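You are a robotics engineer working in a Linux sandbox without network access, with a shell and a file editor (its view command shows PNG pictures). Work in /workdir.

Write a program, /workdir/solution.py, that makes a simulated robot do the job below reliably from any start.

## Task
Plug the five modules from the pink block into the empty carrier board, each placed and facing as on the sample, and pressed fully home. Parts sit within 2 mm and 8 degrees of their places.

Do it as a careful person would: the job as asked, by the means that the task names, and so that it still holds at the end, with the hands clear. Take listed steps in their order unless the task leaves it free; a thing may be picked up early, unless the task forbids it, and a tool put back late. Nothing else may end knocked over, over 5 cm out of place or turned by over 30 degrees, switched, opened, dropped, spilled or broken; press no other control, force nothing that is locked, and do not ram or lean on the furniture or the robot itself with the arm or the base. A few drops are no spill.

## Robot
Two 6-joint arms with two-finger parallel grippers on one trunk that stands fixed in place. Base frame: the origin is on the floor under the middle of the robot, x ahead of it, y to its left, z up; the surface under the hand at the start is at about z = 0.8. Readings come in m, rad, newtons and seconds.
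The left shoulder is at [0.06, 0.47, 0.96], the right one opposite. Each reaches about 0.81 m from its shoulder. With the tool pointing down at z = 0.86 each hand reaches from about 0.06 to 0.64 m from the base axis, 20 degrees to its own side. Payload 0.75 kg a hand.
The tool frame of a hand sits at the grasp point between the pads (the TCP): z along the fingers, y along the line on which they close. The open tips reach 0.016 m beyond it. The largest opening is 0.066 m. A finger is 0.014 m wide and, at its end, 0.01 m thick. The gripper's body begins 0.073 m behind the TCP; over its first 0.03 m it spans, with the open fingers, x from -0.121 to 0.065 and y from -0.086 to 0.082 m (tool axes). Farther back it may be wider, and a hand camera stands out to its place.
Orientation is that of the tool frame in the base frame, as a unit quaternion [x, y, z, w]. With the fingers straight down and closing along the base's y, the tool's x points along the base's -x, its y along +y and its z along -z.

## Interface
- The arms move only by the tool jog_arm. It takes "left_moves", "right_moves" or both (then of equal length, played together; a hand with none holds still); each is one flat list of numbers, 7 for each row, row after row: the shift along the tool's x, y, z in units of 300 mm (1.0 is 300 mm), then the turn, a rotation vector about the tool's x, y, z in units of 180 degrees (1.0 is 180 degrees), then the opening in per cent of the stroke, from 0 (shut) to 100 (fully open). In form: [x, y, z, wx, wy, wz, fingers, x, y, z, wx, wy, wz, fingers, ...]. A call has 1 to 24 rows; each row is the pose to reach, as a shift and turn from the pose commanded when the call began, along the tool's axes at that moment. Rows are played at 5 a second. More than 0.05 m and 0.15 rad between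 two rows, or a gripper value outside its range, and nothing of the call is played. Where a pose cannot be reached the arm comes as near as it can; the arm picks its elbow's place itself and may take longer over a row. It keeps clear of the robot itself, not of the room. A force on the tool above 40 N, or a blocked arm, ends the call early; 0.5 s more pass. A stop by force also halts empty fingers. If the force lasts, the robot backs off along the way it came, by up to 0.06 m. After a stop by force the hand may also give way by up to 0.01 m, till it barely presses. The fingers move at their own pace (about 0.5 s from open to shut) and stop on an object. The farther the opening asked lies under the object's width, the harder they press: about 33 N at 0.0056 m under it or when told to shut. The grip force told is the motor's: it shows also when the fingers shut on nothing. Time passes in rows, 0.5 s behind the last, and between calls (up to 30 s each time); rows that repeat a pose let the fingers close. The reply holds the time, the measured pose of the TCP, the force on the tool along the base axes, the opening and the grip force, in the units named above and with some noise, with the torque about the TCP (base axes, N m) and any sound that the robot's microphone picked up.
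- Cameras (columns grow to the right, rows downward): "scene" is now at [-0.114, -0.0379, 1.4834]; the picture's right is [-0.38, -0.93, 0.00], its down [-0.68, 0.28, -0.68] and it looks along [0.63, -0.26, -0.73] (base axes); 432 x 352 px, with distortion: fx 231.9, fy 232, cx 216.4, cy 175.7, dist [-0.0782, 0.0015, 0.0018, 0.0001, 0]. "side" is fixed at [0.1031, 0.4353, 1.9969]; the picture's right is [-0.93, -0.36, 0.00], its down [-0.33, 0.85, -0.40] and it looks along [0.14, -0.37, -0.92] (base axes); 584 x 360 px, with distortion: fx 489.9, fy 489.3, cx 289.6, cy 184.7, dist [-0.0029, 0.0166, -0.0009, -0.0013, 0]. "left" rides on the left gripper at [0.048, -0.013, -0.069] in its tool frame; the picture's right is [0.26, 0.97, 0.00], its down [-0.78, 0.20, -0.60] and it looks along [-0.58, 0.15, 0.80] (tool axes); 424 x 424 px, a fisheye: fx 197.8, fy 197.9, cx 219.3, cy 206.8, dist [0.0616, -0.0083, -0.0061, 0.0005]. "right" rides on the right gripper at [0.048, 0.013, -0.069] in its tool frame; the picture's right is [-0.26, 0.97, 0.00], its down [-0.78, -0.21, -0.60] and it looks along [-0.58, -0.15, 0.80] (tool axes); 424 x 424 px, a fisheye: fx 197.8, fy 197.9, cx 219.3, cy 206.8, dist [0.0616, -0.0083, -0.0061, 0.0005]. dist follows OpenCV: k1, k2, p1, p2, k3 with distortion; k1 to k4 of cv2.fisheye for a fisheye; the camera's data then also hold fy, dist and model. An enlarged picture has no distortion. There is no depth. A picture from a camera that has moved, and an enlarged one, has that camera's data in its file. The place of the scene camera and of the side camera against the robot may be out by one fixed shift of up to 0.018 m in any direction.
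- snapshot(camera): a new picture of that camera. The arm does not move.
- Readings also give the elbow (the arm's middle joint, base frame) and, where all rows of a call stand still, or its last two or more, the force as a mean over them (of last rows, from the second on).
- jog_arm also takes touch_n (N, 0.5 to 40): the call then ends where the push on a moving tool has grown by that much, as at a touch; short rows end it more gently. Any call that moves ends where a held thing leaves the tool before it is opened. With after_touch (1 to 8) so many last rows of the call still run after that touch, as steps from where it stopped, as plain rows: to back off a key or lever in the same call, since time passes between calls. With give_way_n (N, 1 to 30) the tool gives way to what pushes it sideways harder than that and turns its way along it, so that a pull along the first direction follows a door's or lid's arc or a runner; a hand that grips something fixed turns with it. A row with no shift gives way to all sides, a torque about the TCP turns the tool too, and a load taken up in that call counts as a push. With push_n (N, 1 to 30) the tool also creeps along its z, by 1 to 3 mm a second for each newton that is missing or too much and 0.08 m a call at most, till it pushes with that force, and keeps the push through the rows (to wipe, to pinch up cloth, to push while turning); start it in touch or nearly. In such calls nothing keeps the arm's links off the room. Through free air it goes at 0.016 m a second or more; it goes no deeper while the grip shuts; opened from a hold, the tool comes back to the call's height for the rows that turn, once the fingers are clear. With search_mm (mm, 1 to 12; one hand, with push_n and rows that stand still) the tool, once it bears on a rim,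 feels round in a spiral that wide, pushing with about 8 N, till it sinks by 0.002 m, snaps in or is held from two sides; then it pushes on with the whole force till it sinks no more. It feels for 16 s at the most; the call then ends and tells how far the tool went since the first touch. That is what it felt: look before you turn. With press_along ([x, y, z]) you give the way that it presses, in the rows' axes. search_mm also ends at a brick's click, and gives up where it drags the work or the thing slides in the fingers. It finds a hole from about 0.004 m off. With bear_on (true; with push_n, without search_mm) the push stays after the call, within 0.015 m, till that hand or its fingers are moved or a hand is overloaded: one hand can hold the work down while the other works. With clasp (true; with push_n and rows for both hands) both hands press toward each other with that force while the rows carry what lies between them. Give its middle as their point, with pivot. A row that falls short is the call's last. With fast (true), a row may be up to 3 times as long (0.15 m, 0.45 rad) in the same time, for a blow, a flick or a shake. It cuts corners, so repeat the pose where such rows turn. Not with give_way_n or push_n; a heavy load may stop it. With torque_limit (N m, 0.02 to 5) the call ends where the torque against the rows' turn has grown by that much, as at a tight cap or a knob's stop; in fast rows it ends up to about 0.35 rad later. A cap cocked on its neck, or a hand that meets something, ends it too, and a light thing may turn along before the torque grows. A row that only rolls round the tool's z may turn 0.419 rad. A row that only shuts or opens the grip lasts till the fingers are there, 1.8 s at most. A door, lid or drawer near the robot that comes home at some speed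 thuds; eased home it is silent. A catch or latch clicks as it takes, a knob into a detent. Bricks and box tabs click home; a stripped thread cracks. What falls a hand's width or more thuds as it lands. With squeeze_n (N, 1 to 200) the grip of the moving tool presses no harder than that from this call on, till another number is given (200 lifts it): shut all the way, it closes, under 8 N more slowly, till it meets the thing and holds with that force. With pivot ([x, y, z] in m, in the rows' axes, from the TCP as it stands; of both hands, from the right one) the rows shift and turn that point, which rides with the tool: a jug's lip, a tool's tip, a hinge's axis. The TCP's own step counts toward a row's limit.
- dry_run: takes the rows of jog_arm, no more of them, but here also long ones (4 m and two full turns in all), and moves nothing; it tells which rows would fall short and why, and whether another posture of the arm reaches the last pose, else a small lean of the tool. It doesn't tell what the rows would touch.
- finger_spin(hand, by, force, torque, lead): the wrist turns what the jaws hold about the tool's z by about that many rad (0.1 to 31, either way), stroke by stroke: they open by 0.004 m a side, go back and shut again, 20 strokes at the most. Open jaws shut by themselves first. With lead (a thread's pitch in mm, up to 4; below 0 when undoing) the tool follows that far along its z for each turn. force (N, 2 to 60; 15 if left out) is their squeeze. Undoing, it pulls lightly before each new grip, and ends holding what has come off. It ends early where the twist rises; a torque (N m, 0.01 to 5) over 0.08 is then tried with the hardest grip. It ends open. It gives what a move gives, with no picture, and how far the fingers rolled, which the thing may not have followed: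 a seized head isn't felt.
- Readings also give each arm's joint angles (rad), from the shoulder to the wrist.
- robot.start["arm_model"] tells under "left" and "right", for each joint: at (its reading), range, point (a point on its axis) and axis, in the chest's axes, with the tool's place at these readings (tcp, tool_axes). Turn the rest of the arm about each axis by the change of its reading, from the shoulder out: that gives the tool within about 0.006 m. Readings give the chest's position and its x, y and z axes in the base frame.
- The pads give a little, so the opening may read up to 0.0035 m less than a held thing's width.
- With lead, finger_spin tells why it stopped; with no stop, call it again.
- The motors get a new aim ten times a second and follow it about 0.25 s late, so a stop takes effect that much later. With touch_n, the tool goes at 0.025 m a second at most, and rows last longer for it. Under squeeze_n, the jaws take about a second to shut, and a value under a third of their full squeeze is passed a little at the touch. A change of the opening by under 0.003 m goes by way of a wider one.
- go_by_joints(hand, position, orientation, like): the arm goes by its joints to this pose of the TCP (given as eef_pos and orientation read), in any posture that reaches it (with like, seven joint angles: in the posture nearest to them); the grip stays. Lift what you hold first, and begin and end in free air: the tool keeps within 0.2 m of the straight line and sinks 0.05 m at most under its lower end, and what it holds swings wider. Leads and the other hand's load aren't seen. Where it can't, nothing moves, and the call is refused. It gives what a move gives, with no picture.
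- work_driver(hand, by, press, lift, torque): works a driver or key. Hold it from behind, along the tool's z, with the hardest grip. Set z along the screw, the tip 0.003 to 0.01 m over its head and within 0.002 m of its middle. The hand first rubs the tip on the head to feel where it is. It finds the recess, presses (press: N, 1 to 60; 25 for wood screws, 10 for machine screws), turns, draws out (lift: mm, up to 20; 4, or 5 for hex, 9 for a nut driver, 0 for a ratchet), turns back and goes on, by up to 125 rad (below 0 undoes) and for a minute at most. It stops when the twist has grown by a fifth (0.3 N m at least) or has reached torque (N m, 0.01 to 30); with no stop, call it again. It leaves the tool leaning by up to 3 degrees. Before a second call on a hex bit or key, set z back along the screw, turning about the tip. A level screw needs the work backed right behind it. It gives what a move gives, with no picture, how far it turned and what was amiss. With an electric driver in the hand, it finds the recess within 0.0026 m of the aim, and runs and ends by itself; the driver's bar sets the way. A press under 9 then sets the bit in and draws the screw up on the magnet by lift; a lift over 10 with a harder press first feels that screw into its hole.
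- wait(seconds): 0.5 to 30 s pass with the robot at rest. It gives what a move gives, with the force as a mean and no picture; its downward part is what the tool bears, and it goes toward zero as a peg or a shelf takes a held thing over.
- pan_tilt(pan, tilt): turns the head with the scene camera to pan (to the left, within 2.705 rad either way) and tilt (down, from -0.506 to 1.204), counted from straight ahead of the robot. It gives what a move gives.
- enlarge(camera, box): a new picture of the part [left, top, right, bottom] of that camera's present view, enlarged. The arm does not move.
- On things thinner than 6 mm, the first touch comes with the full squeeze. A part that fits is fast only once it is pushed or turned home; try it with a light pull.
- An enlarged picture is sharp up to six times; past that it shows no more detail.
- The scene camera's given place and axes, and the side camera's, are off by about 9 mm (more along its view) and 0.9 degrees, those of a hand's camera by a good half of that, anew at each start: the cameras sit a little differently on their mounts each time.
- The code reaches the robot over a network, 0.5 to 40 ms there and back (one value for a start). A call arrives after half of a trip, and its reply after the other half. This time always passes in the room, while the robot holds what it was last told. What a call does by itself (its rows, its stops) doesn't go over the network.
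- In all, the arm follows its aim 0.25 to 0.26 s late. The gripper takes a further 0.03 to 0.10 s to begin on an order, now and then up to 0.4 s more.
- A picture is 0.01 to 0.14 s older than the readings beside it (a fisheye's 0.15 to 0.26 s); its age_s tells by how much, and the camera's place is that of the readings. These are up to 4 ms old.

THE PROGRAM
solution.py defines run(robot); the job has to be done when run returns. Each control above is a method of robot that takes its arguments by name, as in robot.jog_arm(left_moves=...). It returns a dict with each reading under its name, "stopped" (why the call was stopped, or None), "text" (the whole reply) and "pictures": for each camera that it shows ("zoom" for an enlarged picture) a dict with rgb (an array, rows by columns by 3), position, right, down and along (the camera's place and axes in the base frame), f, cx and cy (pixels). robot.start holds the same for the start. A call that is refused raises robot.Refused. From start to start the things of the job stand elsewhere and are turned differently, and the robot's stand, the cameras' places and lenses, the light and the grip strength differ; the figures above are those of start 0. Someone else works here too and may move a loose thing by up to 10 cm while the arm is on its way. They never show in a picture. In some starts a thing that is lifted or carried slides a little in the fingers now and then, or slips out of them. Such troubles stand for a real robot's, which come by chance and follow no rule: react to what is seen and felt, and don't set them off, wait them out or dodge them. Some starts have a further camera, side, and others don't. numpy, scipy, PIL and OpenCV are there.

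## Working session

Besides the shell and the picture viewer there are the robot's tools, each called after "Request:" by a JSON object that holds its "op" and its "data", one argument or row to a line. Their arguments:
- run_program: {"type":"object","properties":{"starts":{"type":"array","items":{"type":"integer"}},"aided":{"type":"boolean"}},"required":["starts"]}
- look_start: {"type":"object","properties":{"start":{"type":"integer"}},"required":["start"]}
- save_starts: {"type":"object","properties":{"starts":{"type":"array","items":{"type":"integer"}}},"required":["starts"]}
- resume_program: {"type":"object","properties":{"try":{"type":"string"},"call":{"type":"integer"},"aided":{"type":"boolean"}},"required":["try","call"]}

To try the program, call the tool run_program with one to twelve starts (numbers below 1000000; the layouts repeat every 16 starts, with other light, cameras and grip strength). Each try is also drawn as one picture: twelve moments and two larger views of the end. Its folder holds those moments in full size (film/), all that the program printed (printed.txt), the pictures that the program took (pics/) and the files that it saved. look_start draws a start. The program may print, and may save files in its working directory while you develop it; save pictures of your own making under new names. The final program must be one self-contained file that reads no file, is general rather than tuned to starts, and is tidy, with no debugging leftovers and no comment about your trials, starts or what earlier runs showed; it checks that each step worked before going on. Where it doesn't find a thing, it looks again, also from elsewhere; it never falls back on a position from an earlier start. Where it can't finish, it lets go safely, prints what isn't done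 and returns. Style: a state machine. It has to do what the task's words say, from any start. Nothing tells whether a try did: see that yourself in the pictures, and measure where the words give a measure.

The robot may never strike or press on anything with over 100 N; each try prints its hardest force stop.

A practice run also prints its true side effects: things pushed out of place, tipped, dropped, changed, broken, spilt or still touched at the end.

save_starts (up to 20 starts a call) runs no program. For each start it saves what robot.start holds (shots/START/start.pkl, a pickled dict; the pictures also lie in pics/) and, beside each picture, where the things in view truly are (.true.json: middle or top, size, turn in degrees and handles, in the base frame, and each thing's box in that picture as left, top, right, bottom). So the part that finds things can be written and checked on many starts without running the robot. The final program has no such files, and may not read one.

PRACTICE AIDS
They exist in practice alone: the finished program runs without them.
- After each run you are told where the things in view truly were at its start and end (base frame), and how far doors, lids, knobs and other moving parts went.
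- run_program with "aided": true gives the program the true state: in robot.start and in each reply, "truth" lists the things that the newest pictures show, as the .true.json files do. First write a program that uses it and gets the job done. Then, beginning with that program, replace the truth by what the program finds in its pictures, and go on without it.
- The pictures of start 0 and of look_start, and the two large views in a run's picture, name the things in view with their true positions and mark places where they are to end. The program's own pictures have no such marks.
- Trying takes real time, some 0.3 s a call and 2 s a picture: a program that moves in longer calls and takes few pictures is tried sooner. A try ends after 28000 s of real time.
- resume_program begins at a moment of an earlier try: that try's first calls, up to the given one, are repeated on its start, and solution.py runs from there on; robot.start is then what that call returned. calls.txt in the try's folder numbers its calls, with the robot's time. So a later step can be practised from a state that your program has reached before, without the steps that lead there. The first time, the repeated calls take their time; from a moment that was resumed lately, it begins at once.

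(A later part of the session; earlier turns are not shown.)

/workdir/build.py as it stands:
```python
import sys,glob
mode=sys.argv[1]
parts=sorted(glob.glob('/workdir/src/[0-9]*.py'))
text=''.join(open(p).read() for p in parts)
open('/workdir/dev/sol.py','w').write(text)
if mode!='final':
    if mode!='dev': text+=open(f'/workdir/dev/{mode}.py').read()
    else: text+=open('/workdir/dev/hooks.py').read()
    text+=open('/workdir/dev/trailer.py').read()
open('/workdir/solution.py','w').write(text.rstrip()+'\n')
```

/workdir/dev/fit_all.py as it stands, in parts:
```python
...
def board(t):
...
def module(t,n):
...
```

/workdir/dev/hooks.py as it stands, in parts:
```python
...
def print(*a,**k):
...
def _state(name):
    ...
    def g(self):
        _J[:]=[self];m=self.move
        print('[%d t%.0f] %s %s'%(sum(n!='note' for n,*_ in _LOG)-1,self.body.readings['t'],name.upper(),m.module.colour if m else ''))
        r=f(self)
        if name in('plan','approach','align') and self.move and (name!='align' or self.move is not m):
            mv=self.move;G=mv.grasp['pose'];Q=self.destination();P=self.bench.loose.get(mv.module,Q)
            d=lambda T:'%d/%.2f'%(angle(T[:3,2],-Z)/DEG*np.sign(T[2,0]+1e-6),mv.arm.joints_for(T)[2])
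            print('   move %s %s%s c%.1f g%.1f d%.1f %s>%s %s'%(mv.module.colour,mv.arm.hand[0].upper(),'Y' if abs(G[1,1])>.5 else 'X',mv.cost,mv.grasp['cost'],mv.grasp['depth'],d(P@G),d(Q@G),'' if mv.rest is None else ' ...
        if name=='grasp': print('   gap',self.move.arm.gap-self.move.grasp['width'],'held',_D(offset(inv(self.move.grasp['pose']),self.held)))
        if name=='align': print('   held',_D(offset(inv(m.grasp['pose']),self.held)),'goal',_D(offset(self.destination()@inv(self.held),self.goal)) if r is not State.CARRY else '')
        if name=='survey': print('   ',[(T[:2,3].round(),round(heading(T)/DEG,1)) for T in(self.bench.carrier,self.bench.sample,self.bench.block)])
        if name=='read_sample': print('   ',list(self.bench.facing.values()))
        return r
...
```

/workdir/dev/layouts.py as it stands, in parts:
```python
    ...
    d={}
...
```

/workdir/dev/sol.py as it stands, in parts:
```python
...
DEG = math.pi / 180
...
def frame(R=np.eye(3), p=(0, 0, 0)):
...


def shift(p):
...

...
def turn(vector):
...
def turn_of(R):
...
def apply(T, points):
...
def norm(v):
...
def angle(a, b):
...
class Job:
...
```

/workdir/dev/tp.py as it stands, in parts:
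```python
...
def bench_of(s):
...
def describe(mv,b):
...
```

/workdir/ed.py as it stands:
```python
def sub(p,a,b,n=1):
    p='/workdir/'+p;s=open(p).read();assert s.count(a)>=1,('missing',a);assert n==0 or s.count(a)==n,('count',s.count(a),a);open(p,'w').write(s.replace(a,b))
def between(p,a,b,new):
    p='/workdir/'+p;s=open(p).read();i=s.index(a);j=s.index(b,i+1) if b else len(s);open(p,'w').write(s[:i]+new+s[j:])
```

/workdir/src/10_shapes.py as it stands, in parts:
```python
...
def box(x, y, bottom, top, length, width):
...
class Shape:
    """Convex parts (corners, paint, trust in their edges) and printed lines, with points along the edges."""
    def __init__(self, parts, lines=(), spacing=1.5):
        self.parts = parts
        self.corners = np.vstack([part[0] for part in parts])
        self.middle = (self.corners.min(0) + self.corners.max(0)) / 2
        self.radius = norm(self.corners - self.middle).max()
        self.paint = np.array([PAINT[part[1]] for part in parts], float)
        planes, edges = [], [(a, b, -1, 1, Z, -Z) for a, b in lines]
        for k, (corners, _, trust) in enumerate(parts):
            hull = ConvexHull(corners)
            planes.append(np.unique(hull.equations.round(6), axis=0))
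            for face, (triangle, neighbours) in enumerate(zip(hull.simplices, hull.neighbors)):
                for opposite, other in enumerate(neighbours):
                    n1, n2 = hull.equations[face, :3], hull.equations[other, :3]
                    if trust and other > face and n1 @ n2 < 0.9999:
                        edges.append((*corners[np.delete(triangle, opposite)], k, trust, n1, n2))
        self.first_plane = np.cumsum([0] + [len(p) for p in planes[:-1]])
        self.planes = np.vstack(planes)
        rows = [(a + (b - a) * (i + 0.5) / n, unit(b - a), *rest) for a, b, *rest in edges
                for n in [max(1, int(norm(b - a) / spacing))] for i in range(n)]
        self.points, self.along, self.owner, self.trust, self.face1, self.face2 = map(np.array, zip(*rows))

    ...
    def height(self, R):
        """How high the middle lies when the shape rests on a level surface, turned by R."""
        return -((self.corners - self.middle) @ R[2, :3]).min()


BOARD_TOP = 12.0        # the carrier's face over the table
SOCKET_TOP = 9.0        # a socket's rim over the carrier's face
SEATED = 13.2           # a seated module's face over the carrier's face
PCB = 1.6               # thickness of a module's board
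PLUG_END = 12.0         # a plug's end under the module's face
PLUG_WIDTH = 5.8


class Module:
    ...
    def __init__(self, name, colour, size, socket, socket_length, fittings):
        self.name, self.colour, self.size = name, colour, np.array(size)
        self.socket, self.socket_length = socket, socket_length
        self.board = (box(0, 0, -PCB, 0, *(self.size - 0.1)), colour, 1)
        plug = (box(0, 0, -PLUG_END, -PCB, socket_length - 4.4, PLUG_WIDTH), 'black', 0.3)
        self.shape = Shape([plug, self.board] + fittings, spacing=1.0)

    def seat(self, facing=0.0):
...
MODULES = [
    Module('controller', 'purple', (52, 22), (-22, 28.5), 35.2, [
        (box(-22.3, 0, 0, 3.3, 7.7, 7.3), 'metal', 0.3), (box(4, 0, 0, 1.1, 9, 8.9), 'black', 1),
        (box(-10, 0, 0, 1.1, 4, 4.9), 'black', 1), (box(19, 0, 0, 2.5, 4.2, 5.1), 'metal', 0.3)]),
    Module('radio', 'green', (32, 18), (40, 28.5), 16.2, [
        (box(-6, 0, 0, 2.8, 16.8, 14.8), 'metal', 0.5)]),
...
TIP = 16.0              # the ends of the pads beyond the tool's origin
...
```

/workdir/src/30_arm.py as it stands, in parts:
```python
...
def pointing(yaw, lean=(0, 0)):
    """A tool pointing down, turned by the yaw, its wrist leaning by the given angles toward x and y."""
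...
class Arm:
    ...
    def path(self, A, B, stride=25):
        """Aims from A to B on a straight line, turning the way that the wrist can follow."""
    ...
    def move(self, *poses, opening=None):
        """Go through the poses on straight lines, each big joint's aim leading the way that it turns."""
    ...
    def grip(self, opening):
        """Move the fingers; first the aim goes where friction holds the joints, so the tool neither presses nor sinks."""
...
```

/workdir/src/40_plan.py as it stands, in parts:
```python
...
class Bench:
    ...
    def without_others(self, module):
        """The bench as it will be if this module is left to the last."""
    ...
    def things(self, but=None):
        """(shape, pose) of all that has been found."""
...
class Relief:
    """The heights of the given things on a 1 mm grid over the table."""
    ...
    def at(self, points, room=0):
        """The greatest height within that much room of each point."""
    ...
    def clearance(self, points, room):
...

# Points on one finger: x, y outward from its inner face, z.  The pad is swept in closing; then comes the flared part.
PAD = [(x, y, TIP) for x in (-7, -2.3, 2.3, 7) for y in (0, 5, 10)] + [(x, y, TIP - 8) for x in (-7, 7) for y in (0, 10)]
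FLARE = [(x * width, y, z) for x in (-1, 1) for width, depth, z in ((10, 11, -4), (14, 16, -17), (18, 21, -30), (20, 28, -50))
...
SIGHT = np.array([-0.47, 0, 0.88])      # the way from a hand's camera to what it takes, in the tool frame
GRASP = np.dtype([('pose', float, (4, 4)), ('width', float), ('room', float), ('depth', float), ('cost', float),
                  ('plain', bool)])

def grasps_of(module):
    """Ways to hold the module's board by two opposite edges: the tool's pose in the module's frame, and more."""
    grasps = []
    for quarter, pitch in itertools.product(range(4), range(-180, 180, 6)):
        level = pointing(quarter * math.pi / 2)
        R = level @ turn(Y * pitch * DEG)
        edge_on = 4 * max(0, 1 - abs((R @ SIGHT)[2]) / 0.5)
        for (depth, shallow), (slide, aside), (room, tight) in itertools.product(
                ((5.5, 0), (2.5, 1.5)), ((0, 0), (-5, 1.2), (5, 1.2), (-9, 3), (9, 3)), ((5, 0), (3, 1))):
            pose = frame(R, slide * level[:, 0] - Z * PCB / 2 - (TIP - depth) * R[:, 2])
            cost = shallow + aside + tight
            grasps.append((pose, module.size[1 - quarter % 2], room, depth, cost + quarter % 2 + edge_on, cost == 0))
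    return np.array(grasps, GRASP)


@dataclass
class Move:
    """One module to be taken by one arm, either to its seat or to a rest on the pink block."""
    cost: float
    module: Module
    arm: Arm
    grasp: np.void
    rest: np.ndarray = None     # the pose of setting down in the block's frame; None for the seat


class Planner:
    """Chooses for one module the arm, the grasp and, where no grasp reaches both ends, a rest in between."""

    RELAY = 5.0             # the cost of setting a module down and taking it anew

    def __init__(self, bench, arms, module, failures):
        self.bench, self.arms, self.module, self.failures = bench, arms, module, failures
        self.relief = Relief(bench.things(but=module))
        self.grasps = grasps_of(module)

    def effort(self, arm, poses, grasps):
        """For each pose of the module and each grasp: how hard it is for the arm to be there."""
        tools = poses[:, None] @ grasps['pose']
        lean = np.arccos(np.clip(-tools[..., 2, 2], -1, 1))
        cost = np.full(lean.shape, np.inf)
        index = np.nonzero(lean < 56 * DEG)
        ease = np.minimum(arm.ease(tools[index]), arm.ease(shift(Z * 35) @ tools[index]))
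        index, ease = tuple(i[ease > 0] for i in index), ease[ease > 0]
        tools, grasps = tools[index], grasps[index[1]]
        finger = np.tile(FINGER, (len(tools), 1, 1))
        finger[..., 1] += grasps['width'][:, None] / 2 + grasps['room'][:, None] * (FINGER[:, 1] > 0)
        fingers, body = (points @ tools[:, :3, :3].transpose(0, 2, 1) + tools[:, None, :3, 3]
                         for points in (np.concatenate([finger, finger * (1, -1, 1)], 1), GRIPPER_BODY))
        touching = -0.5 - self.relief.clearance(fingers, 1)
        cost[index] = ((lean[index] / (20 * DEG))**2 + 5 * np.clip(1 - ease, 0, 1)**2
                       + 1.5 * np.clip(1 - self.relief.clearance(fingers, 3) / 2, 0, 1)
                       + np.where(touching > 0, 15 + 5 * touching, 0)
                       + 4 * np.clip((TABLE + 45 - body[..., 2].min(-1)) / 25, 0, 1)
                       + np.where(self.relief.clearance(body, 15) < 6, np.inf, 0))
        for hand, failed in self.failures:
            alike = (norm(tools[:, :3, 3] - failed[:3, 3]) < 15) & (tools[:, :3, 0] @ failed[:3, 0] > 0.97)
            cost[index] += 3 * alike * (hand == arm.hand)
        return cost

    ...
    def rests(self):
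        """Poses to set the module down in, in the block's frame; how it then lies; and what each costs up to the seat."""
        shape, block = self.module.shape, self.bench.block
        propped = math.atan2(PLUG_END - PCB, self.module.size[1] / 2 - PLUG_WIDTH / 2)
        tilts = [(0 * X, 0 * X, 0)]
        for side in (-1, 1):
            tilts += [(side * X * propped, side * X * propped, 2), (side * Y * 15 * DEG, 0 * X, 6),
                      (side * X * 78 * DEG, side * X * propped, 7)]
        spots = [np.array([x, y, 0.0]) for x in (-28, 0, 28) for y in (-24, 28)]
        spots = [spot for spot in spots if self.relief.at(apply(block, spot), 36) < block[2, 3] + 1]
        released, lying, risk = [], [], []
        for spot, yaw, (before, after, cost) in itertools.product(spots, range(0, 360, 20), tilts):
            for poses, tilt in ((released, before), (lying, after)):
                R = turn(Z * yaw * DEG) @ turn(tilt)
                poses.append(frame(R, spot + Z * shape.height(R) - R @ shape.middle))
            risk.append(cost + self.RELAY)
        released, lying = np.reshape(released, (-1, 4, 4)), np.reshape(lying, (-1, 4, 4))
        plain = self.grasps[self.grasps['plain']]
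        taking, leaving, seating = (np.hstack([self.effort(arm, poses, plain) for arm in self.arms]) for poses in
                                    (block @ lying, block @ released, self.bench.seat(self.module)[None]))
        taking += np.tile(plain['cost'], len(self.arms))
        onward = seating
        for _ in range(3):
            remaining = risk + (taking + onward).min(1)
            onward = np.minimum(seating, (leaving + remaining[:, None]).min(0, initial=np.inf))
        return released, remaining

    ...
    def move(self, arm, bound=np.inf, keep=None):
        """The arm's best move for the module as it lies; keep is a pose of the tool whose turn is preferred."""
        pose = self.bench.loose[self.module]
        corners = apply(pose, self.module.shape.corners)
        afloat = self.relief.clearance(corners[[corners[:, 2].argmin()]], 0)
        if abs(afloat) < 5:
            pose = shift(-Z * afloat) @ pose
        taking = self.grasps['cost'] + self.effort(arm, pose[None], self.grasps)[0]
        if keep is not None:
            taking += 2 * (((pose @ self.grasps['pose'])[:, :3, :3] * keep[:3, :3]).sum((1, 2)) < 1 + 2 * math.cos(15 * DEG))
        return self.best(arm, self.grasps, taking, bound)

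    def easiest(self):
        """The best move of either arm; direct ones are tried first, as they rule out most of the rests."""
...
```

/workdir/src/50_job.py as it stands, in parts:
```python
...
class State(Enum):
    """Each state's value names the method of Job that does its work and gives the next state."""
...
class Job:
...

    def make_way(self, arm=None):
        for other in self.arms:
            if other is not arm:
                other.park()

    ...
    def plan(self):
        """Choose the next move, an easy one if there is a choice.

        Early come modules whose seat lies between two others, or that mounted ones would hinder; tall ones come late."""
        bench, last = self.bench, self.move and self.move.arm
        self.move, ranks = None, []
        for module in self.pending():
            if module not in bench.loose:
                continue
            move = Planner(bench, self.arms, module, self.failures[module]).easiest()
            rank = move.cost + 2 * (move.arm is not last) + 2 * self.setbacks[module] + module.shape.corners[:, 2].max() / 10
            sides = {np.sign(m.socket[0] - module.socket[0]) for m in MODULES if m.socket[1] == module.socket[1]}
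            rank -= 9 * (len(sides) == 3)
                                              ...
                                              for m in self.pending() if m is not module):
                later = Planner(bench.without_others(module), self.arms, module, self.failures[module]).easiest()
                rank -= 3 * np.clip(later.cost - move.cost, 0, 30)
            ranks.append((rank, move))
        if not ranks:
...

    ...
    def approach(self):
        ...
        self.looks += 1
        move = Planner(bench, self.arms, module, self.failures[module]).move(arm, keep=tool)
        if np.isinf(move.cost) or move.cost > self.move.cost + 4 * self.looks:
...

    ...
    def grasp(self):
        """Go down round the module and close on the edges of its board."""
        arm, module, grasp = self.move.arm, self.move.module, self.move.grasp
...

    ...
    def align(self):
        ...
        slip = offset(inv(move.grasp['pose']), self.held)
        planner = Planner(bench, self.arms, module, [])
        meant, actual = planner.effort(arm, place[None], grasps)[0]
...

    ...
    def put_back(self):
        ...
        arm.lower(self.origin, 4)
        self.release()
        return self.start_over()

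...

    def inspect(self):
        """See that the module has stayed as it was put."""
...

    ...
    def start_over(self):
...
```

View /workdir/v/t.png

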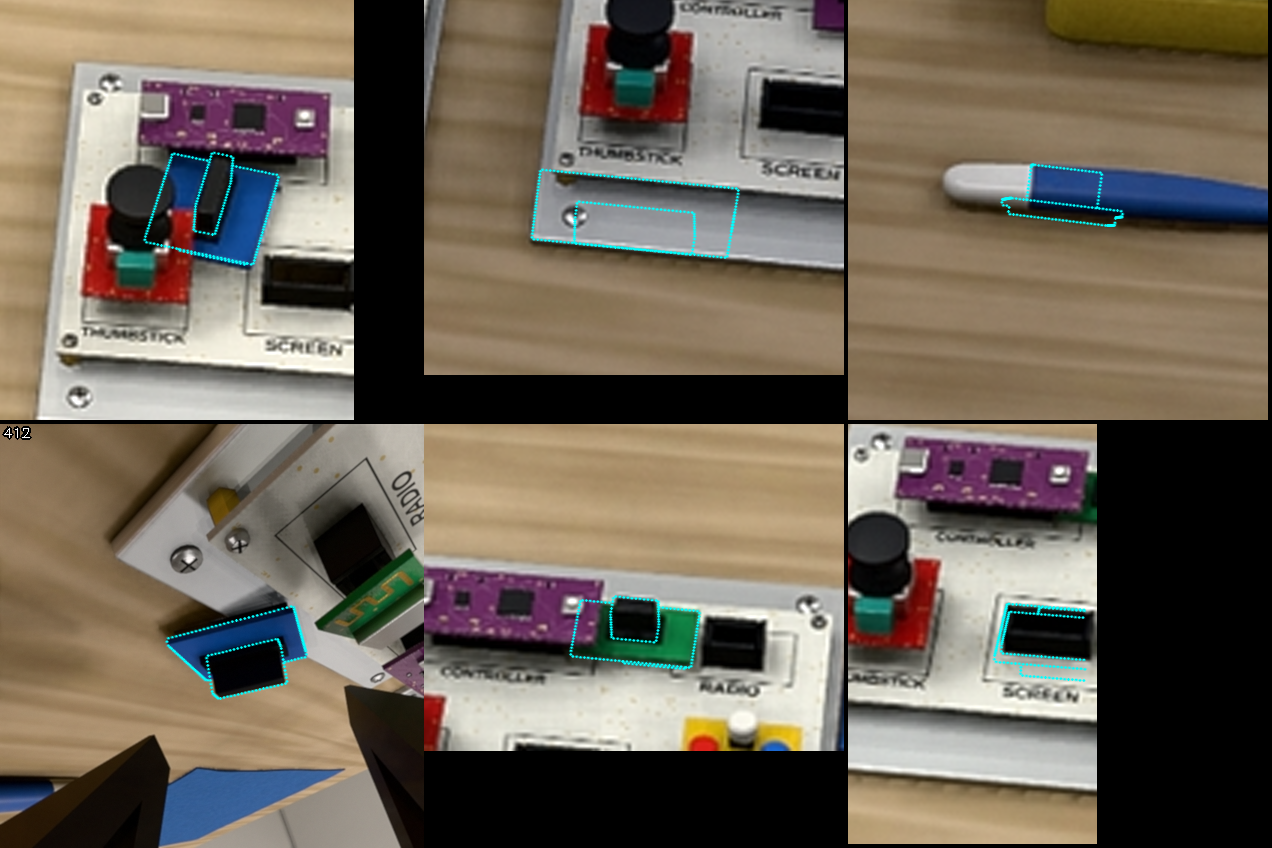

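```bash
cd /workdir; cp -r src dev/src_016; cat > /tmp/e4.py <<'E'
import sys; sys.path.insert(0,'/workdir')
from ed import *
S,V,A,P,J=['src/'+n for n in('10_shapes.py','20_vision.py','30_arm.py','40_plan.py','50_job.py')]
sub(S,"""        planes, edges = [], [(a, b, -1, 1, Z, -Z) for a, b in lines]
        for k, (corners, _, trust) in enumerate(parts):
            hull = ConvexHull(corners)
""","""        hulls = [ConvexHull(part[0]) for part in parts]
        self.centroid = np.average([hull.points.mean(0) for hull in hulls], 0, [hull.volume for hull in hulls])
        planes, edges = [], [(a, b, -1, 1, Z, -Z) for a, b in lines]
        for k, ((corners, _, trust), hull) in enumerate(zip(parts, hulls)):
""")
sub(S,"""        return -((self.corners - self.middle) @ R[2, :3]).min()
""",'''        return -((self.corners - self.middle) @ R[2, :3]).min()

    def settled(self, axis, tilt):
        """The tilt (whole degrees) at which the shape comes to rest when it is let go at the given one."""
        while True:
            heights = [-((self.corners - self.centroid) @ turn(axis * (tilt + d) * DEG)[2]).min() for d in (0, -1, 1)]
            if np.argmin(heights) == 0:
                return tilt
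            tilt += (0, -1, 1)[np.argmin(heights)]
''')
sub(S,"""        plug = (box(0, 0, -PLUG_END, -PCB, socket_length - 4.4, PLUG_WIDTH), 'black', 0.3)
""","""        self.plug_size = (socket_length - 4.4, PLUG_WIDTH)
        plug = (box(0, 0, -PLUG_END, -PCB, *self.plug_size), 'black', 0.3)
""")
sub(S,"""        self.board = (box(0, 0, -PCB, 0, *(self.size - 0.1)), colour, 1)
""","")
sub(S,"""        self.shape = Shape([plug, self.board] + fittings""","""        board = (box(0, 0, -PCB, 0, *(self.size - 0.1)), colour, 1)
        self.shape = Shape([plug, board] + fittings""")
between(P,"def grasps_of(module):","@dataclass",'''def grasps_of(module):
    """Ways to hold the module by two opposite edges of its board or, from below, by its plug.

    Each has the tool's pose in the module's frame, the width held, the room beside it on the way
    down, how far the pads reach past what they hold, and a cost."""
    grasps = []
    for quarter, pitch in itertools.product(range(4), np.arange(-180, 180, 6) * DEG):
        level, across = pointing(quarter * math.pi / 2), 1 - quarter % 2
        R = level @ turn(Y * pitch)
        edge_on = 4 * max(0, 1 - abs((R @ SIGHT)[2]) / 0.5)
        holds = [(slide * level[:, 0] - Z * PCB / 2, module.size[across], depth, shallow + aside)
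                 for depth, shallow in ((5.5, 0), (2.5, 1.5))
                 for slide, aside in ((0, 0), (-5, 1.2), (5, 1.2), (-9, 3), (9, 3))]
        if math.cos(pitch) < -0.45:
            clear = PCB + 2 + PAD_WIDTH / 2 * abs(math.sin(pitch)) - 5.5 * math.cos(pitch)
            holds.append((-Z * clear, module.plug_size[across], 5.5, 0))
        for (point, width, depth, cost), (room, tight) in itertools.product(holds, ((5, 0), (3, 1))):
            pose = frame(R, point - (TIP - depth) * R[:, 2])
            grasps.append((pose, width, room, depth, cost + tight + quarter % 2 + edge_on, cost + tight == 0))
    return np.array(grasps, GRASP)


def rest_tilts(shape, steepest):
    """(turn when let go, turn once settled, cost) for tilts from which the shape surely falls one way, and not far."""
    tilts = []
    for axis in (X, Y):
        tried = [side * tilt for side in (-1, 1) for tilt in (0, 15, 40, 60, 72, 84, 100, 180)]
        for tilt in sorted({*tried, *(shape.settled(axis, tilt) for tilt in tried)}):
            end = shape.settled(axis, tilt)
            sure = shape.settled(axis, tilt - 5) == end == shape.settled(axis, tilt + 5)
            repeated = tilt < -170 or axis is Y and abs(math.sin(tilt * DEG)) < 0.1
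            fall = abs(end - tilt)
            if sure and not repeated and fall < 50 and abs(tilt) <= steepest:
                tilts.append((turn(axis * tilt * DEG), turn(axis * end * DEG), 2 * (end != 0) + (4 + fall / 20) * (fall > 3)))
    return tilts


''')
sub(P,"# Points on one finger","PAD_WIDTH = 14.0\n# Points on one finger")
sub(P,"PAD = [(x, y, TIP) for x in (-7, -2.3, 2.3, 7) for y in (0, 5, 10)] + [(x, y, TIP - 8) for x in (-7, 7) for y in (0, 10)]",
"""PAD = [(x * PAD_WIDTH / 2, y, z) for xs, ys, z in (((-1, -0.33, 0.33, 1), (0, 5, 10), TIP), ((-1, 1), (0, 10), TIP - 8))
       for x in xs for y in ys]""")
between(P,"    def __init__(self, bench, arms, module, failures):","        ease = np.minimum",'''    def __init__(self, bench, arms, module, pose, failures=()):
        self.bench, self.arms, self.module, self.pose, self.failures = bench, arms, module, pose, failures
        self.relief = Relief(bench.things(but=module))
        self.grasps = grasps_of(module)

    def effort(self, arm, poses, grasps):
        """For each pose of the module and each grasp: how hard it is for the arm to be there."""
        lean = np.arccos(np.clip(-poses[:, 2, :3] @ grasps['pose'][:, :3, 2].T, -1, 1))
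        cost = np.full(lean.shape, np.inf)
        index = np.nonzero(lean < 56 * DEG)
        tools = poses[index[0]] @ grasps['pose'][index[1]]
''')
between(P,"        ease = np.minimum","        finger = np.tile",'''        ease = np.minimum(arm.ease(tools), arm.ease(shift(Z * 35) @ tools))
        index, ease, tools = tuple(i[ease > 0] for i in index), ease[ease > 0], tools[ease > 0]
        grasps = grasps[index[1]]
''')
sub(P,"np.where(self.relief.clearance(body, 15) < 6, np.inf, 0))","np.where((touching > 5) | (self.relief.clearance(body, 15) < 6), np.inf, 0))")
between(P,'''        """Poses to set the module down in''',"        released, lying = np.reshape",'''        """Poses to set the module down in, in the block's frame, and what each costs from there up to the seat."""
        shape, block = self.module.shape, self.bench.block
        tilts = rest_tilts(shape, max(62, angle(self.pose[:3, 2], Z) / DEG + 20))
        spots = [np.array([x, y, 0.0]) for x in (-28, 0, 28) for y in (-24, 28)]
        spots = [spot for spot in spots if self.relief.at(apply(block, spot), 36) < block[2, 3] + 1]
        released, lying, risk = [], [], []
        for spot, yaw, (before, after, cost) in itertools.product(spots, range(0, 360, 20), tilts):
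            for poses, tilt in ((released, before), (lying, after)):
                R = turn(Z * yaw * DEG) @ tilt
                poses.append(frame(R, spot + Z * shape.height(R) - R @ shape.middle))
            risk.append(cost + self.RELAY)
''')
sub(P,"        for _ in range(3):\n","        for _ in range(4):\n")
sub(P,"""        pose = self.bench.loose[self.module]
        corners = apply(pose, self.module.shape.corners)
        afloat = self.relief.clearance(corners[[corners[:, 2].argmin()]], 0)
        if abs(afloat) < 5:
            pose = shift(-Z * afloat) @ pose
""","""        corners = apply(self.pose, self.module.shape.corners)
        afloat = self.relief.clearance(corners[[corners[:, 2].argmin()]], 0)
        pose = shift(-Z * afloat) @ self.pose if abs(afloat) < 5 else self.pose
""")
sub(J,"Planner(bench, self.arms, module, self.failures[module]).easiest()","self.planner(module, bench).easiest()")
sub(J,"Planner(bench.without_others(module), self.arms, module, self.failures[module]).easiest()","self.planner(module, bench.without_others(module)).easiest()")
sub(J,"Planner(bench, self.arms, module, self.failures[module]).move(","self.planner(module, bench).move(")
sub(J,"Planner(bench, self.arms, module, [])","Planner(bench, self.arms, module, pose)")
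sub(J,"    def make_way(self","""    def planner(self, module, bench):
        return Planner(bench, self.arms, module, bench.loose[module], self.failures[module])

    def make_way(self""")
between(J,"        self.release()\n        return self.start_over()","    def inspect",'''        self.let_go(self.move.grasp['width'])
        return self.start_over()

    def release(self):
        """Open past the edges of the module's board, so that it is free to settle."""
        self.let_go(self.move.module.size[np.abs(self.held[1, :2]).argmax()])
        return State.INSPECT

    def let_go(self, width):
        arm = self.move.arm
        self.bench.loose[self.move.module] = arm.tool @ self.held
        self.held = None
        arm.grip(width + 2 * self.move.grasp['room'])
        arm.move(shift(Z * 45) @ arm.tool)

''')
sub(J,'"""Go down round the module and close on the edges of its board."""','"""Go down round the module and close on it."""')
sub('dev/hooks.py',"'Y' if abs(G[1,1])>.5 else 'X',","('Y' if abs(G[1,1])>.5 else 'X')+('plug' if mv.grasp['width'] not in mv.module.size else ''),")
E
python3 /tmp/e4.py; python3 build.py drop; cd dev; cat tp.py | head -50; python3 - <<'E'
from dbg import *
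for m in MODULES:
    T=rest_tilts(m.shape,200)
    f=lambda R:'%s%d'%('xy'[np.abs(turn_of(R)[:2]).argmax()],round(turn_of(R)[:2].sum()/DEG))
    print(m.colour,m.shape.centroid,len(T),' '.join('%s>%s'%(f(a),f(b)[1:]) for a,b,c in T))
E
```

```text
from dbg import *
from layouts import layout
import sys
def bench_of(s):
    d=layout(s);b=Bench();c=1000*np.array(d['pink antistatic block']['centre']);R=turn(-Z*np.pi/2)
    if s==13:c[0]=428
    if s==15:c[:2]=378,-16
    b.carrier=frame(R,(c[0]-6,c[1]+146,812));b.sample=shift((0,170,0))@b.carrier
    t=d['pink antistatic block'];b.block=frame(turn(Z*t['yaw']*DEG),(*1000*np.array(t['centre'][:2]),809))
    for m in MODULES:
        t=[t for n,t in d.items() if m.name in n and 'module' in n][0];b.facing[m]=0
        R=turn(Z*t['yaw']*DEG)@turn(X*t.get('tilt',0)*DEG);z=1000*t['foot_top_z'][0]+m.shape.height(R)
        b.loose[m]=frame(R,np.array([*1000*np.array(t['centre'][:2]),z])-R@m.shape.middle)
    return b
def describe(mv,b):
    G=mv.grasp['pose'];P=b.loose[mv.module];Q=b.seat(mv.module) if mv.rest is None else b.block@mv.rest
    ax='Y' if abs(G[1,1])>.5 else 'X';f=lambda T:'%d/%.2f'%(angle(T[:3,2],-Z)/DEG*np.sign(T[2,0]+1e-6),mv.arm.joints_for(T)[2])
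    return '%s %s%s c%.1f g%.1f %s>%s %s'%(mv.module.colour[:3],mv.arm.hand[0].upper(),ax,mv.cost,mv.grasp['cost'],f(P@G),f(Q@G),'' if mv.rest is None else 'REST%d'%(angle(mv.rest[:3,2],Z)/DEG))
if __name__=='__main__':
  for s in (map(int,sys.argv[1:]) if sys.argv[1:] else range(16)):
    class R:start=pickle.load(open(f'/workdir/shots/{s}/start.pkl','rb'))
    body=Body(R);arms=[Arm(body,h) for h in('left','right')];b=bench_of(s);out=[];t0=time.time()
    job=Job(R);job.bench=b
    for k in range(14):
        if not b.loose:break
        if job.plan() is not State.APPROACH:out.append('STUCK');break
        mv=job.move;out.append(describe(mv,b))
        if mv.rest is None: del b.loose[mv.module];b.mounted[mv.module]=mv.module.seat()
        else:
            P=b.block@mv.rest
            if 10<angle(P[:3,2],Z)/DEG<20:P=frame(turn(Z*heading(P)),(*P[:2,3],821))
            b.loose[mv.module]=P
    print(s,'%.0fs'%(time.time()-t0),' | '.join(out),flush=True)
purple [-0.74  0.   -3.39] 18 x-100>-52 x-84>-52 x-72>-52 x-60>-52 x-52>-52 x-40>-52 x0>0 x40>52 x52>52 x60>52 x72>52 x84>52 x100>52 x180>180 y-40>0 y-15>0 y15>0 y40>0
green [-1.8   0.   -1.98] 21 x-84>-60 x-72>-60 x-60>-60 x-40>-60 x0>0 x40>60 x60>60 x72>60 x84>60 x180>180 y-84>-46 y-72>-46 y-60>-46 y-46>-46 y-40>-46 y-15>0 y15>0 y46>46 y60>46 y72>46 y84>46
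blue [ 0.    1.1  -1.87] 21 x-84>-41 x-72>-41 x-60>-41 x-41>-41 x-40>-41 x0>0 x15>0 x40>41 x41>41 x60>41 x72>41 x84>41 x180>180 y-84>-60 y-72>-60 y-60>-60 y-15>0 y15>0 y60>60 y72>60 y84>60
yellow [ 0.    0.   -1.72] 28 x-106>-106 x-84>-41 x-72>-41 x-60>-41 x-41>-41 x-40>-41 x0>0 x40>41 x41>41 x60>41 x72>41 x84>41 x106>106 x180>180 y-106>-106 y-84>-74 y-74>-74 y-72>-74 y-60>-74 y-40>0 y-15>0 y15>0 y40>0 y60>74 y72>74 y74>74 y84>74 y106>106
red [0.   0.12 5.03] 29 x-101>-101 x-100>-101 x-84>-101 x-72>-101 x-60>-41 x-41>-41 x-40>-41 x-15>-41 x0>0 x40>41 x41>41 x60>41 x72>105 x84>105 x100>105 x105>105 x180>180 y-101>-101 y-100>-101 y-84>-101 y-72>-101 y-40>-60 y-15>0 y15>0 y40>60 y72>101 y84>101 y100>101 y101>101
```

```bash
cd /workdir; python3 - <<'E'
from ed import *
between('src/40_plan.py',"def rest_tilts","@dataclass",'''def rest_tilts(shape, steepest):
    """(turn when let go, turn once settled, cost) for tilts at which the shape stays, or surely falls more upright."""
    tilts = []
    for axis in (X, Y):
        tried = [side * tilt for side in (-1, 1) for tilt in (15, 60, 72, 84, 100)] + [0, 180] * (axis is X)
        for tilt in sorted({*tried, *(shape.settled(axis, tilt) or tilt * (axis is Y) for tilt in tried)}):
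            end = shape.settled(axis, tilt)
            fall = abs(tilt) - abs(end)
            sure = shape.settled(axis, tilt - 5) == end == shape.settled(axis, tilt + 5)
            if sure and abs(tilt) <= steepest and (fall == 0 or 3 < fall < 50):
                cost = 2 * (end != 0) + (4 + fall / 20) * (fall > 0)
                tilts.append((turn(axis * tilt * DEG), turn(axis * end * DEG), cost))
    return tilts


''')
E
python3 build.py drop; cd dev; cat > tq.py <<'E'
from tp import *
rng=np.random.default_rng(int(sys.argv[1]))
for k in range(int(sys.argv[2])):
    s=rng.integers(16)
    class R:start=pickle.load(open(f'/workdir/shots/{s}/start.pkl','rb'))
    b=bench_of(s);m=MODULES[rng.integers(5)];job=Job(R);job.bench=b
    b.loose={};b.mounted={o:o.seat() for o in MODULES if o is not m and rng.random()<0.6}
    for o in MODULES:
        if o is not m and o not in b.mounted: job.setbacks[o]=10
    axis=(X,X,Y)[rng.integers(3)];tilt=m.shape.settled(axis,int(rng.choice([180,180,110,-110,75,-75])))
    rel=Relief(b.things())
    for _ in range(1000):
        Rm=turn(Z*rng.uniform(0,7))@turn(axis*tilt*DEG)
        c=apply(b.carrier,(rng.uniform(-70,250),rng.uniform(-110,110),0));P=frame(Rm,c-Rm@m.shape.middle)
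        pts=apply(P,np.vstack([m.shape.points,m.shape.corners]));h=rel.at(pts)
        if np.ptp(h)<1 and h.max()<813:break
    P[2,3]+=h.max()-pts[:,2].min();b.loose[m]=P;out=[];t0=time.time()
    for _ in range(8):
        mv=job.planner(m,b).easiest()
        if np.isinf(mv.cost):out.append('STUCK');break
        out.append(describe(mv,b)[4:].replace(' c','p c' if mv.grasp['width'] not in m.size else ' c'))
        if mv.rest is None:break
        for before,after,_ in rest_tilts(m.shape,200):
            if norm(before[2]-mv.rest[2,:3])<1e-3:
                Rm=mv.rest[:3,:3]@before.T@after;mid=apply(mv.rest,m.shape.middle)*(1,1,0)
                b.loose[m]=b.block@frame(Rm,mid+Z*m.shape.height(Rm)-Rm@m.shape.middle)
    print(s,m.colour[:3],'xy'[axis is Y],tilt,'z%d'%h.max(),'%.0fs'%(time.time()-t0),' | '.join(out),flush=True)
E
(python3 tq.py 1 14 > /tmp/q1 2>&1 &) ; timeout 500 python3 tq.py 2 14; cat /tmp/q1
```

```text
13 gre y 46 z800 3s LY c10.2 g2.8 3/0.86>-42/1.43 
11 blu y 60 z800 6s RY c11.9 g1.2 -29/0.91>29/0.79 REST0 | LY c0.5 g0.0 6/0.76>6/1.16 
15 gre x 180 z800 12s RYp c36.2 g0.0 42/1.64>-53/1.29 REST84 | LY c4.2 g0.0 -22/1.39>24/1.45 
7 red x -101 z800 8s RX c24.8 g1.0 -23/1.87>36/1.63 REST41 | RX c7.8 g2.0 -4/1.23>36/0.68 
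1 yel y -106 z800 15s LY c15.3 g0.0 -21/1.22>9/1.18 REST74 | LY c6.9 g0.0 -38/1.69>36/1.08 
13 yel x 180 z800 20s RYp c29.4 g0.0 29/1.34>-44/1.01 REST106 | LY c15.3 g0.0 9/0.85>-22/1.02 REST74 | RY c6.9 g0.0 -38/1.19>36/0.85 
12 gre x 180 z800 28s LYp c41.1 g0.0 0/2.07>0/1.31 REST180 | RYp c34.1 g0.0 48/1.28>-48/1.14 REST84 | LY c4.2 g0.0 -21/1.12>24/1.14 
8 red y 101 z800 5s RY c25.9 g1.2 -47/0.82>39/0.92 REST14 | LY c1.6 g0.0 -18/0.85>-18/0.96 
7 red y 180 z800 12s RYp c41.3 g0.0 29/1.02>-49/0.88 REST101 | RY c25.2 g0.0 -41/1.36>45/0.98 REST14 | RY c2.2 g0.0 18/1.33>18/0.73 
15 pur x 52 z800 6s RX c10.4 g1.0 22/0.72>-29/1.07 REST0 | LY c0.0 g0.0 0/0.89>0/1.36 
0 red x 180 z800 9s RYp c37.7 g0.0 36/1.37>-42/0.97 REST101 | RY c21.3 g1.5 -53/0.79>48/1.04 
9 pur x 180 z800 17s LYp c40.3 g0.0 -18/1.05>-18/0.83 REST180 | RXp c31.7 g1.0 36/1.45>-44/1.00 REST100 | LX c8.4 g1.0 -40/0.85>12/0.66 
2 red x 180 z809 12s RXp c36.5 g1.0 36/1.14>-42/1.44 REST101 | LX c20.6 g1.0 -28/1.41>31/1.18 REST41 | LX c6.6 g2.0 11/0.74>-29/1.90 
6 yel x -106 z809 16s RX c21.4 g1.0 -33/0.92>31/1.66 REST41 | RX c8.1 g1.0 -23/0.91>18/1.53 REST0 | RY c0.0 g0.0 0/1.29>0/0.97 
7 blu y 180 z809 34s RYp c40.8 g0.0 0/1.39>0/1.27 REST180 | RYp c34.4 g0.0 42/1.78>-53/1.63 REST84 | RY c4.5 g0.0 -29/0.87>29/1.24 
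13 gre x 119 z800 4s STUCK
11 red x -101 z809 6s LX c22.4 g1.0 -28/1.31>31/0.90 REST41 | RX c9.9 g1.0 23/0.83>-18/0.81 REST0 | LY c1.6 g0.0 -11/0.70>-12/1.48 
0 yel x 41 z809 0s LX c6.5 g2.5 -29/0.94>12/0.83 
3 blu x 180 z800 14s RYp c35.8 g0.0 42/2.02>-53/1.74 REST84 | RY c4.5 g0.0 -29/1.16>29/1.44 
1 blu y 180 z800 34s LYp c40.8 g0.0 0/1.16>0/1.31 REST180 | RYp c33.8 g0.0 48/1.28>-48/1.14 REST84 | LY c4.5 g0.0 -29/1.04>29/1.39 
0 yel y -74 z800 8s RY c7.2 g0.0 -38/1.75>36/1.30 
13 gre x 180 z800 17s RYp c41.3 g0.0 6/1.20>6/0.90 REST180 | RYp c34.7 g0.0 42/1.43>-53/1.37 REST84 | LY c4.2 g0.0 22/1.04>-24/1.24 
8 yel y 180 z800 19s RYp c29.4 g0.0 30/1.37>-44/1.03 REST106 | RY c15.3 g0.0 9/0.92>-22/1.15 REST74 | RY c6.9 g0.0 -38/0.92>36/1.12 
2 blu x -180 z809 15s RYp c33.8 g0.0 48/1.15>-48/1.55 REST84 | LY c4.5 g0.0 29/1.42>-29/1.79 
4 gre x -119 z800 11s LX c42.3 g2.2 -18/0.68>-53/0.78 REST84 | RX c15.0 g3.1 11/0.68>-48/0.54 
```

```bash
cd /workdir && ls && wc -l src/*.py && ls runs | tail -20 && cat build.py
```

```text
build.py
dev
ed.py
pics
runs
shots
solution.py
src
start0
tile.py
trace.txt
v
   89 src/00_head.py
  146 src/10_shapes.py
  326 src/20_vision.py
  309 src/30_arm.py
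  205 src/40_plan.py
  525 src/50_job.py
 1600 total
014_start10
014_start3
014_start5
014_start6
014_start7
014_start8
015_start16
015_start17
015_start18
015_start20
015_start27
015_start28
015_start29
015_start30
016_start33
016_start35
016_start38
016_start40
016_start42
016_start46
import sys,glob
mode=sys.argv[1]
parts=sorted(glob.glob('/workdir/src/[0-9]*.py'))
text=''.join(open(p).read() for p in parts)
open('/workdir/dev/sol.py','w').write(text)
if mode!='final':
    if mode!='dev': text+=open(f'/workdir/dev/{mode}.py').read()
    else: text+=open('/workdir/dev/hooks.py').read()
    text+=open('/workdir/dev/trailer.py').read()
open('/workdir/solution.py','w').write(text.rstrip()+'\n')
```

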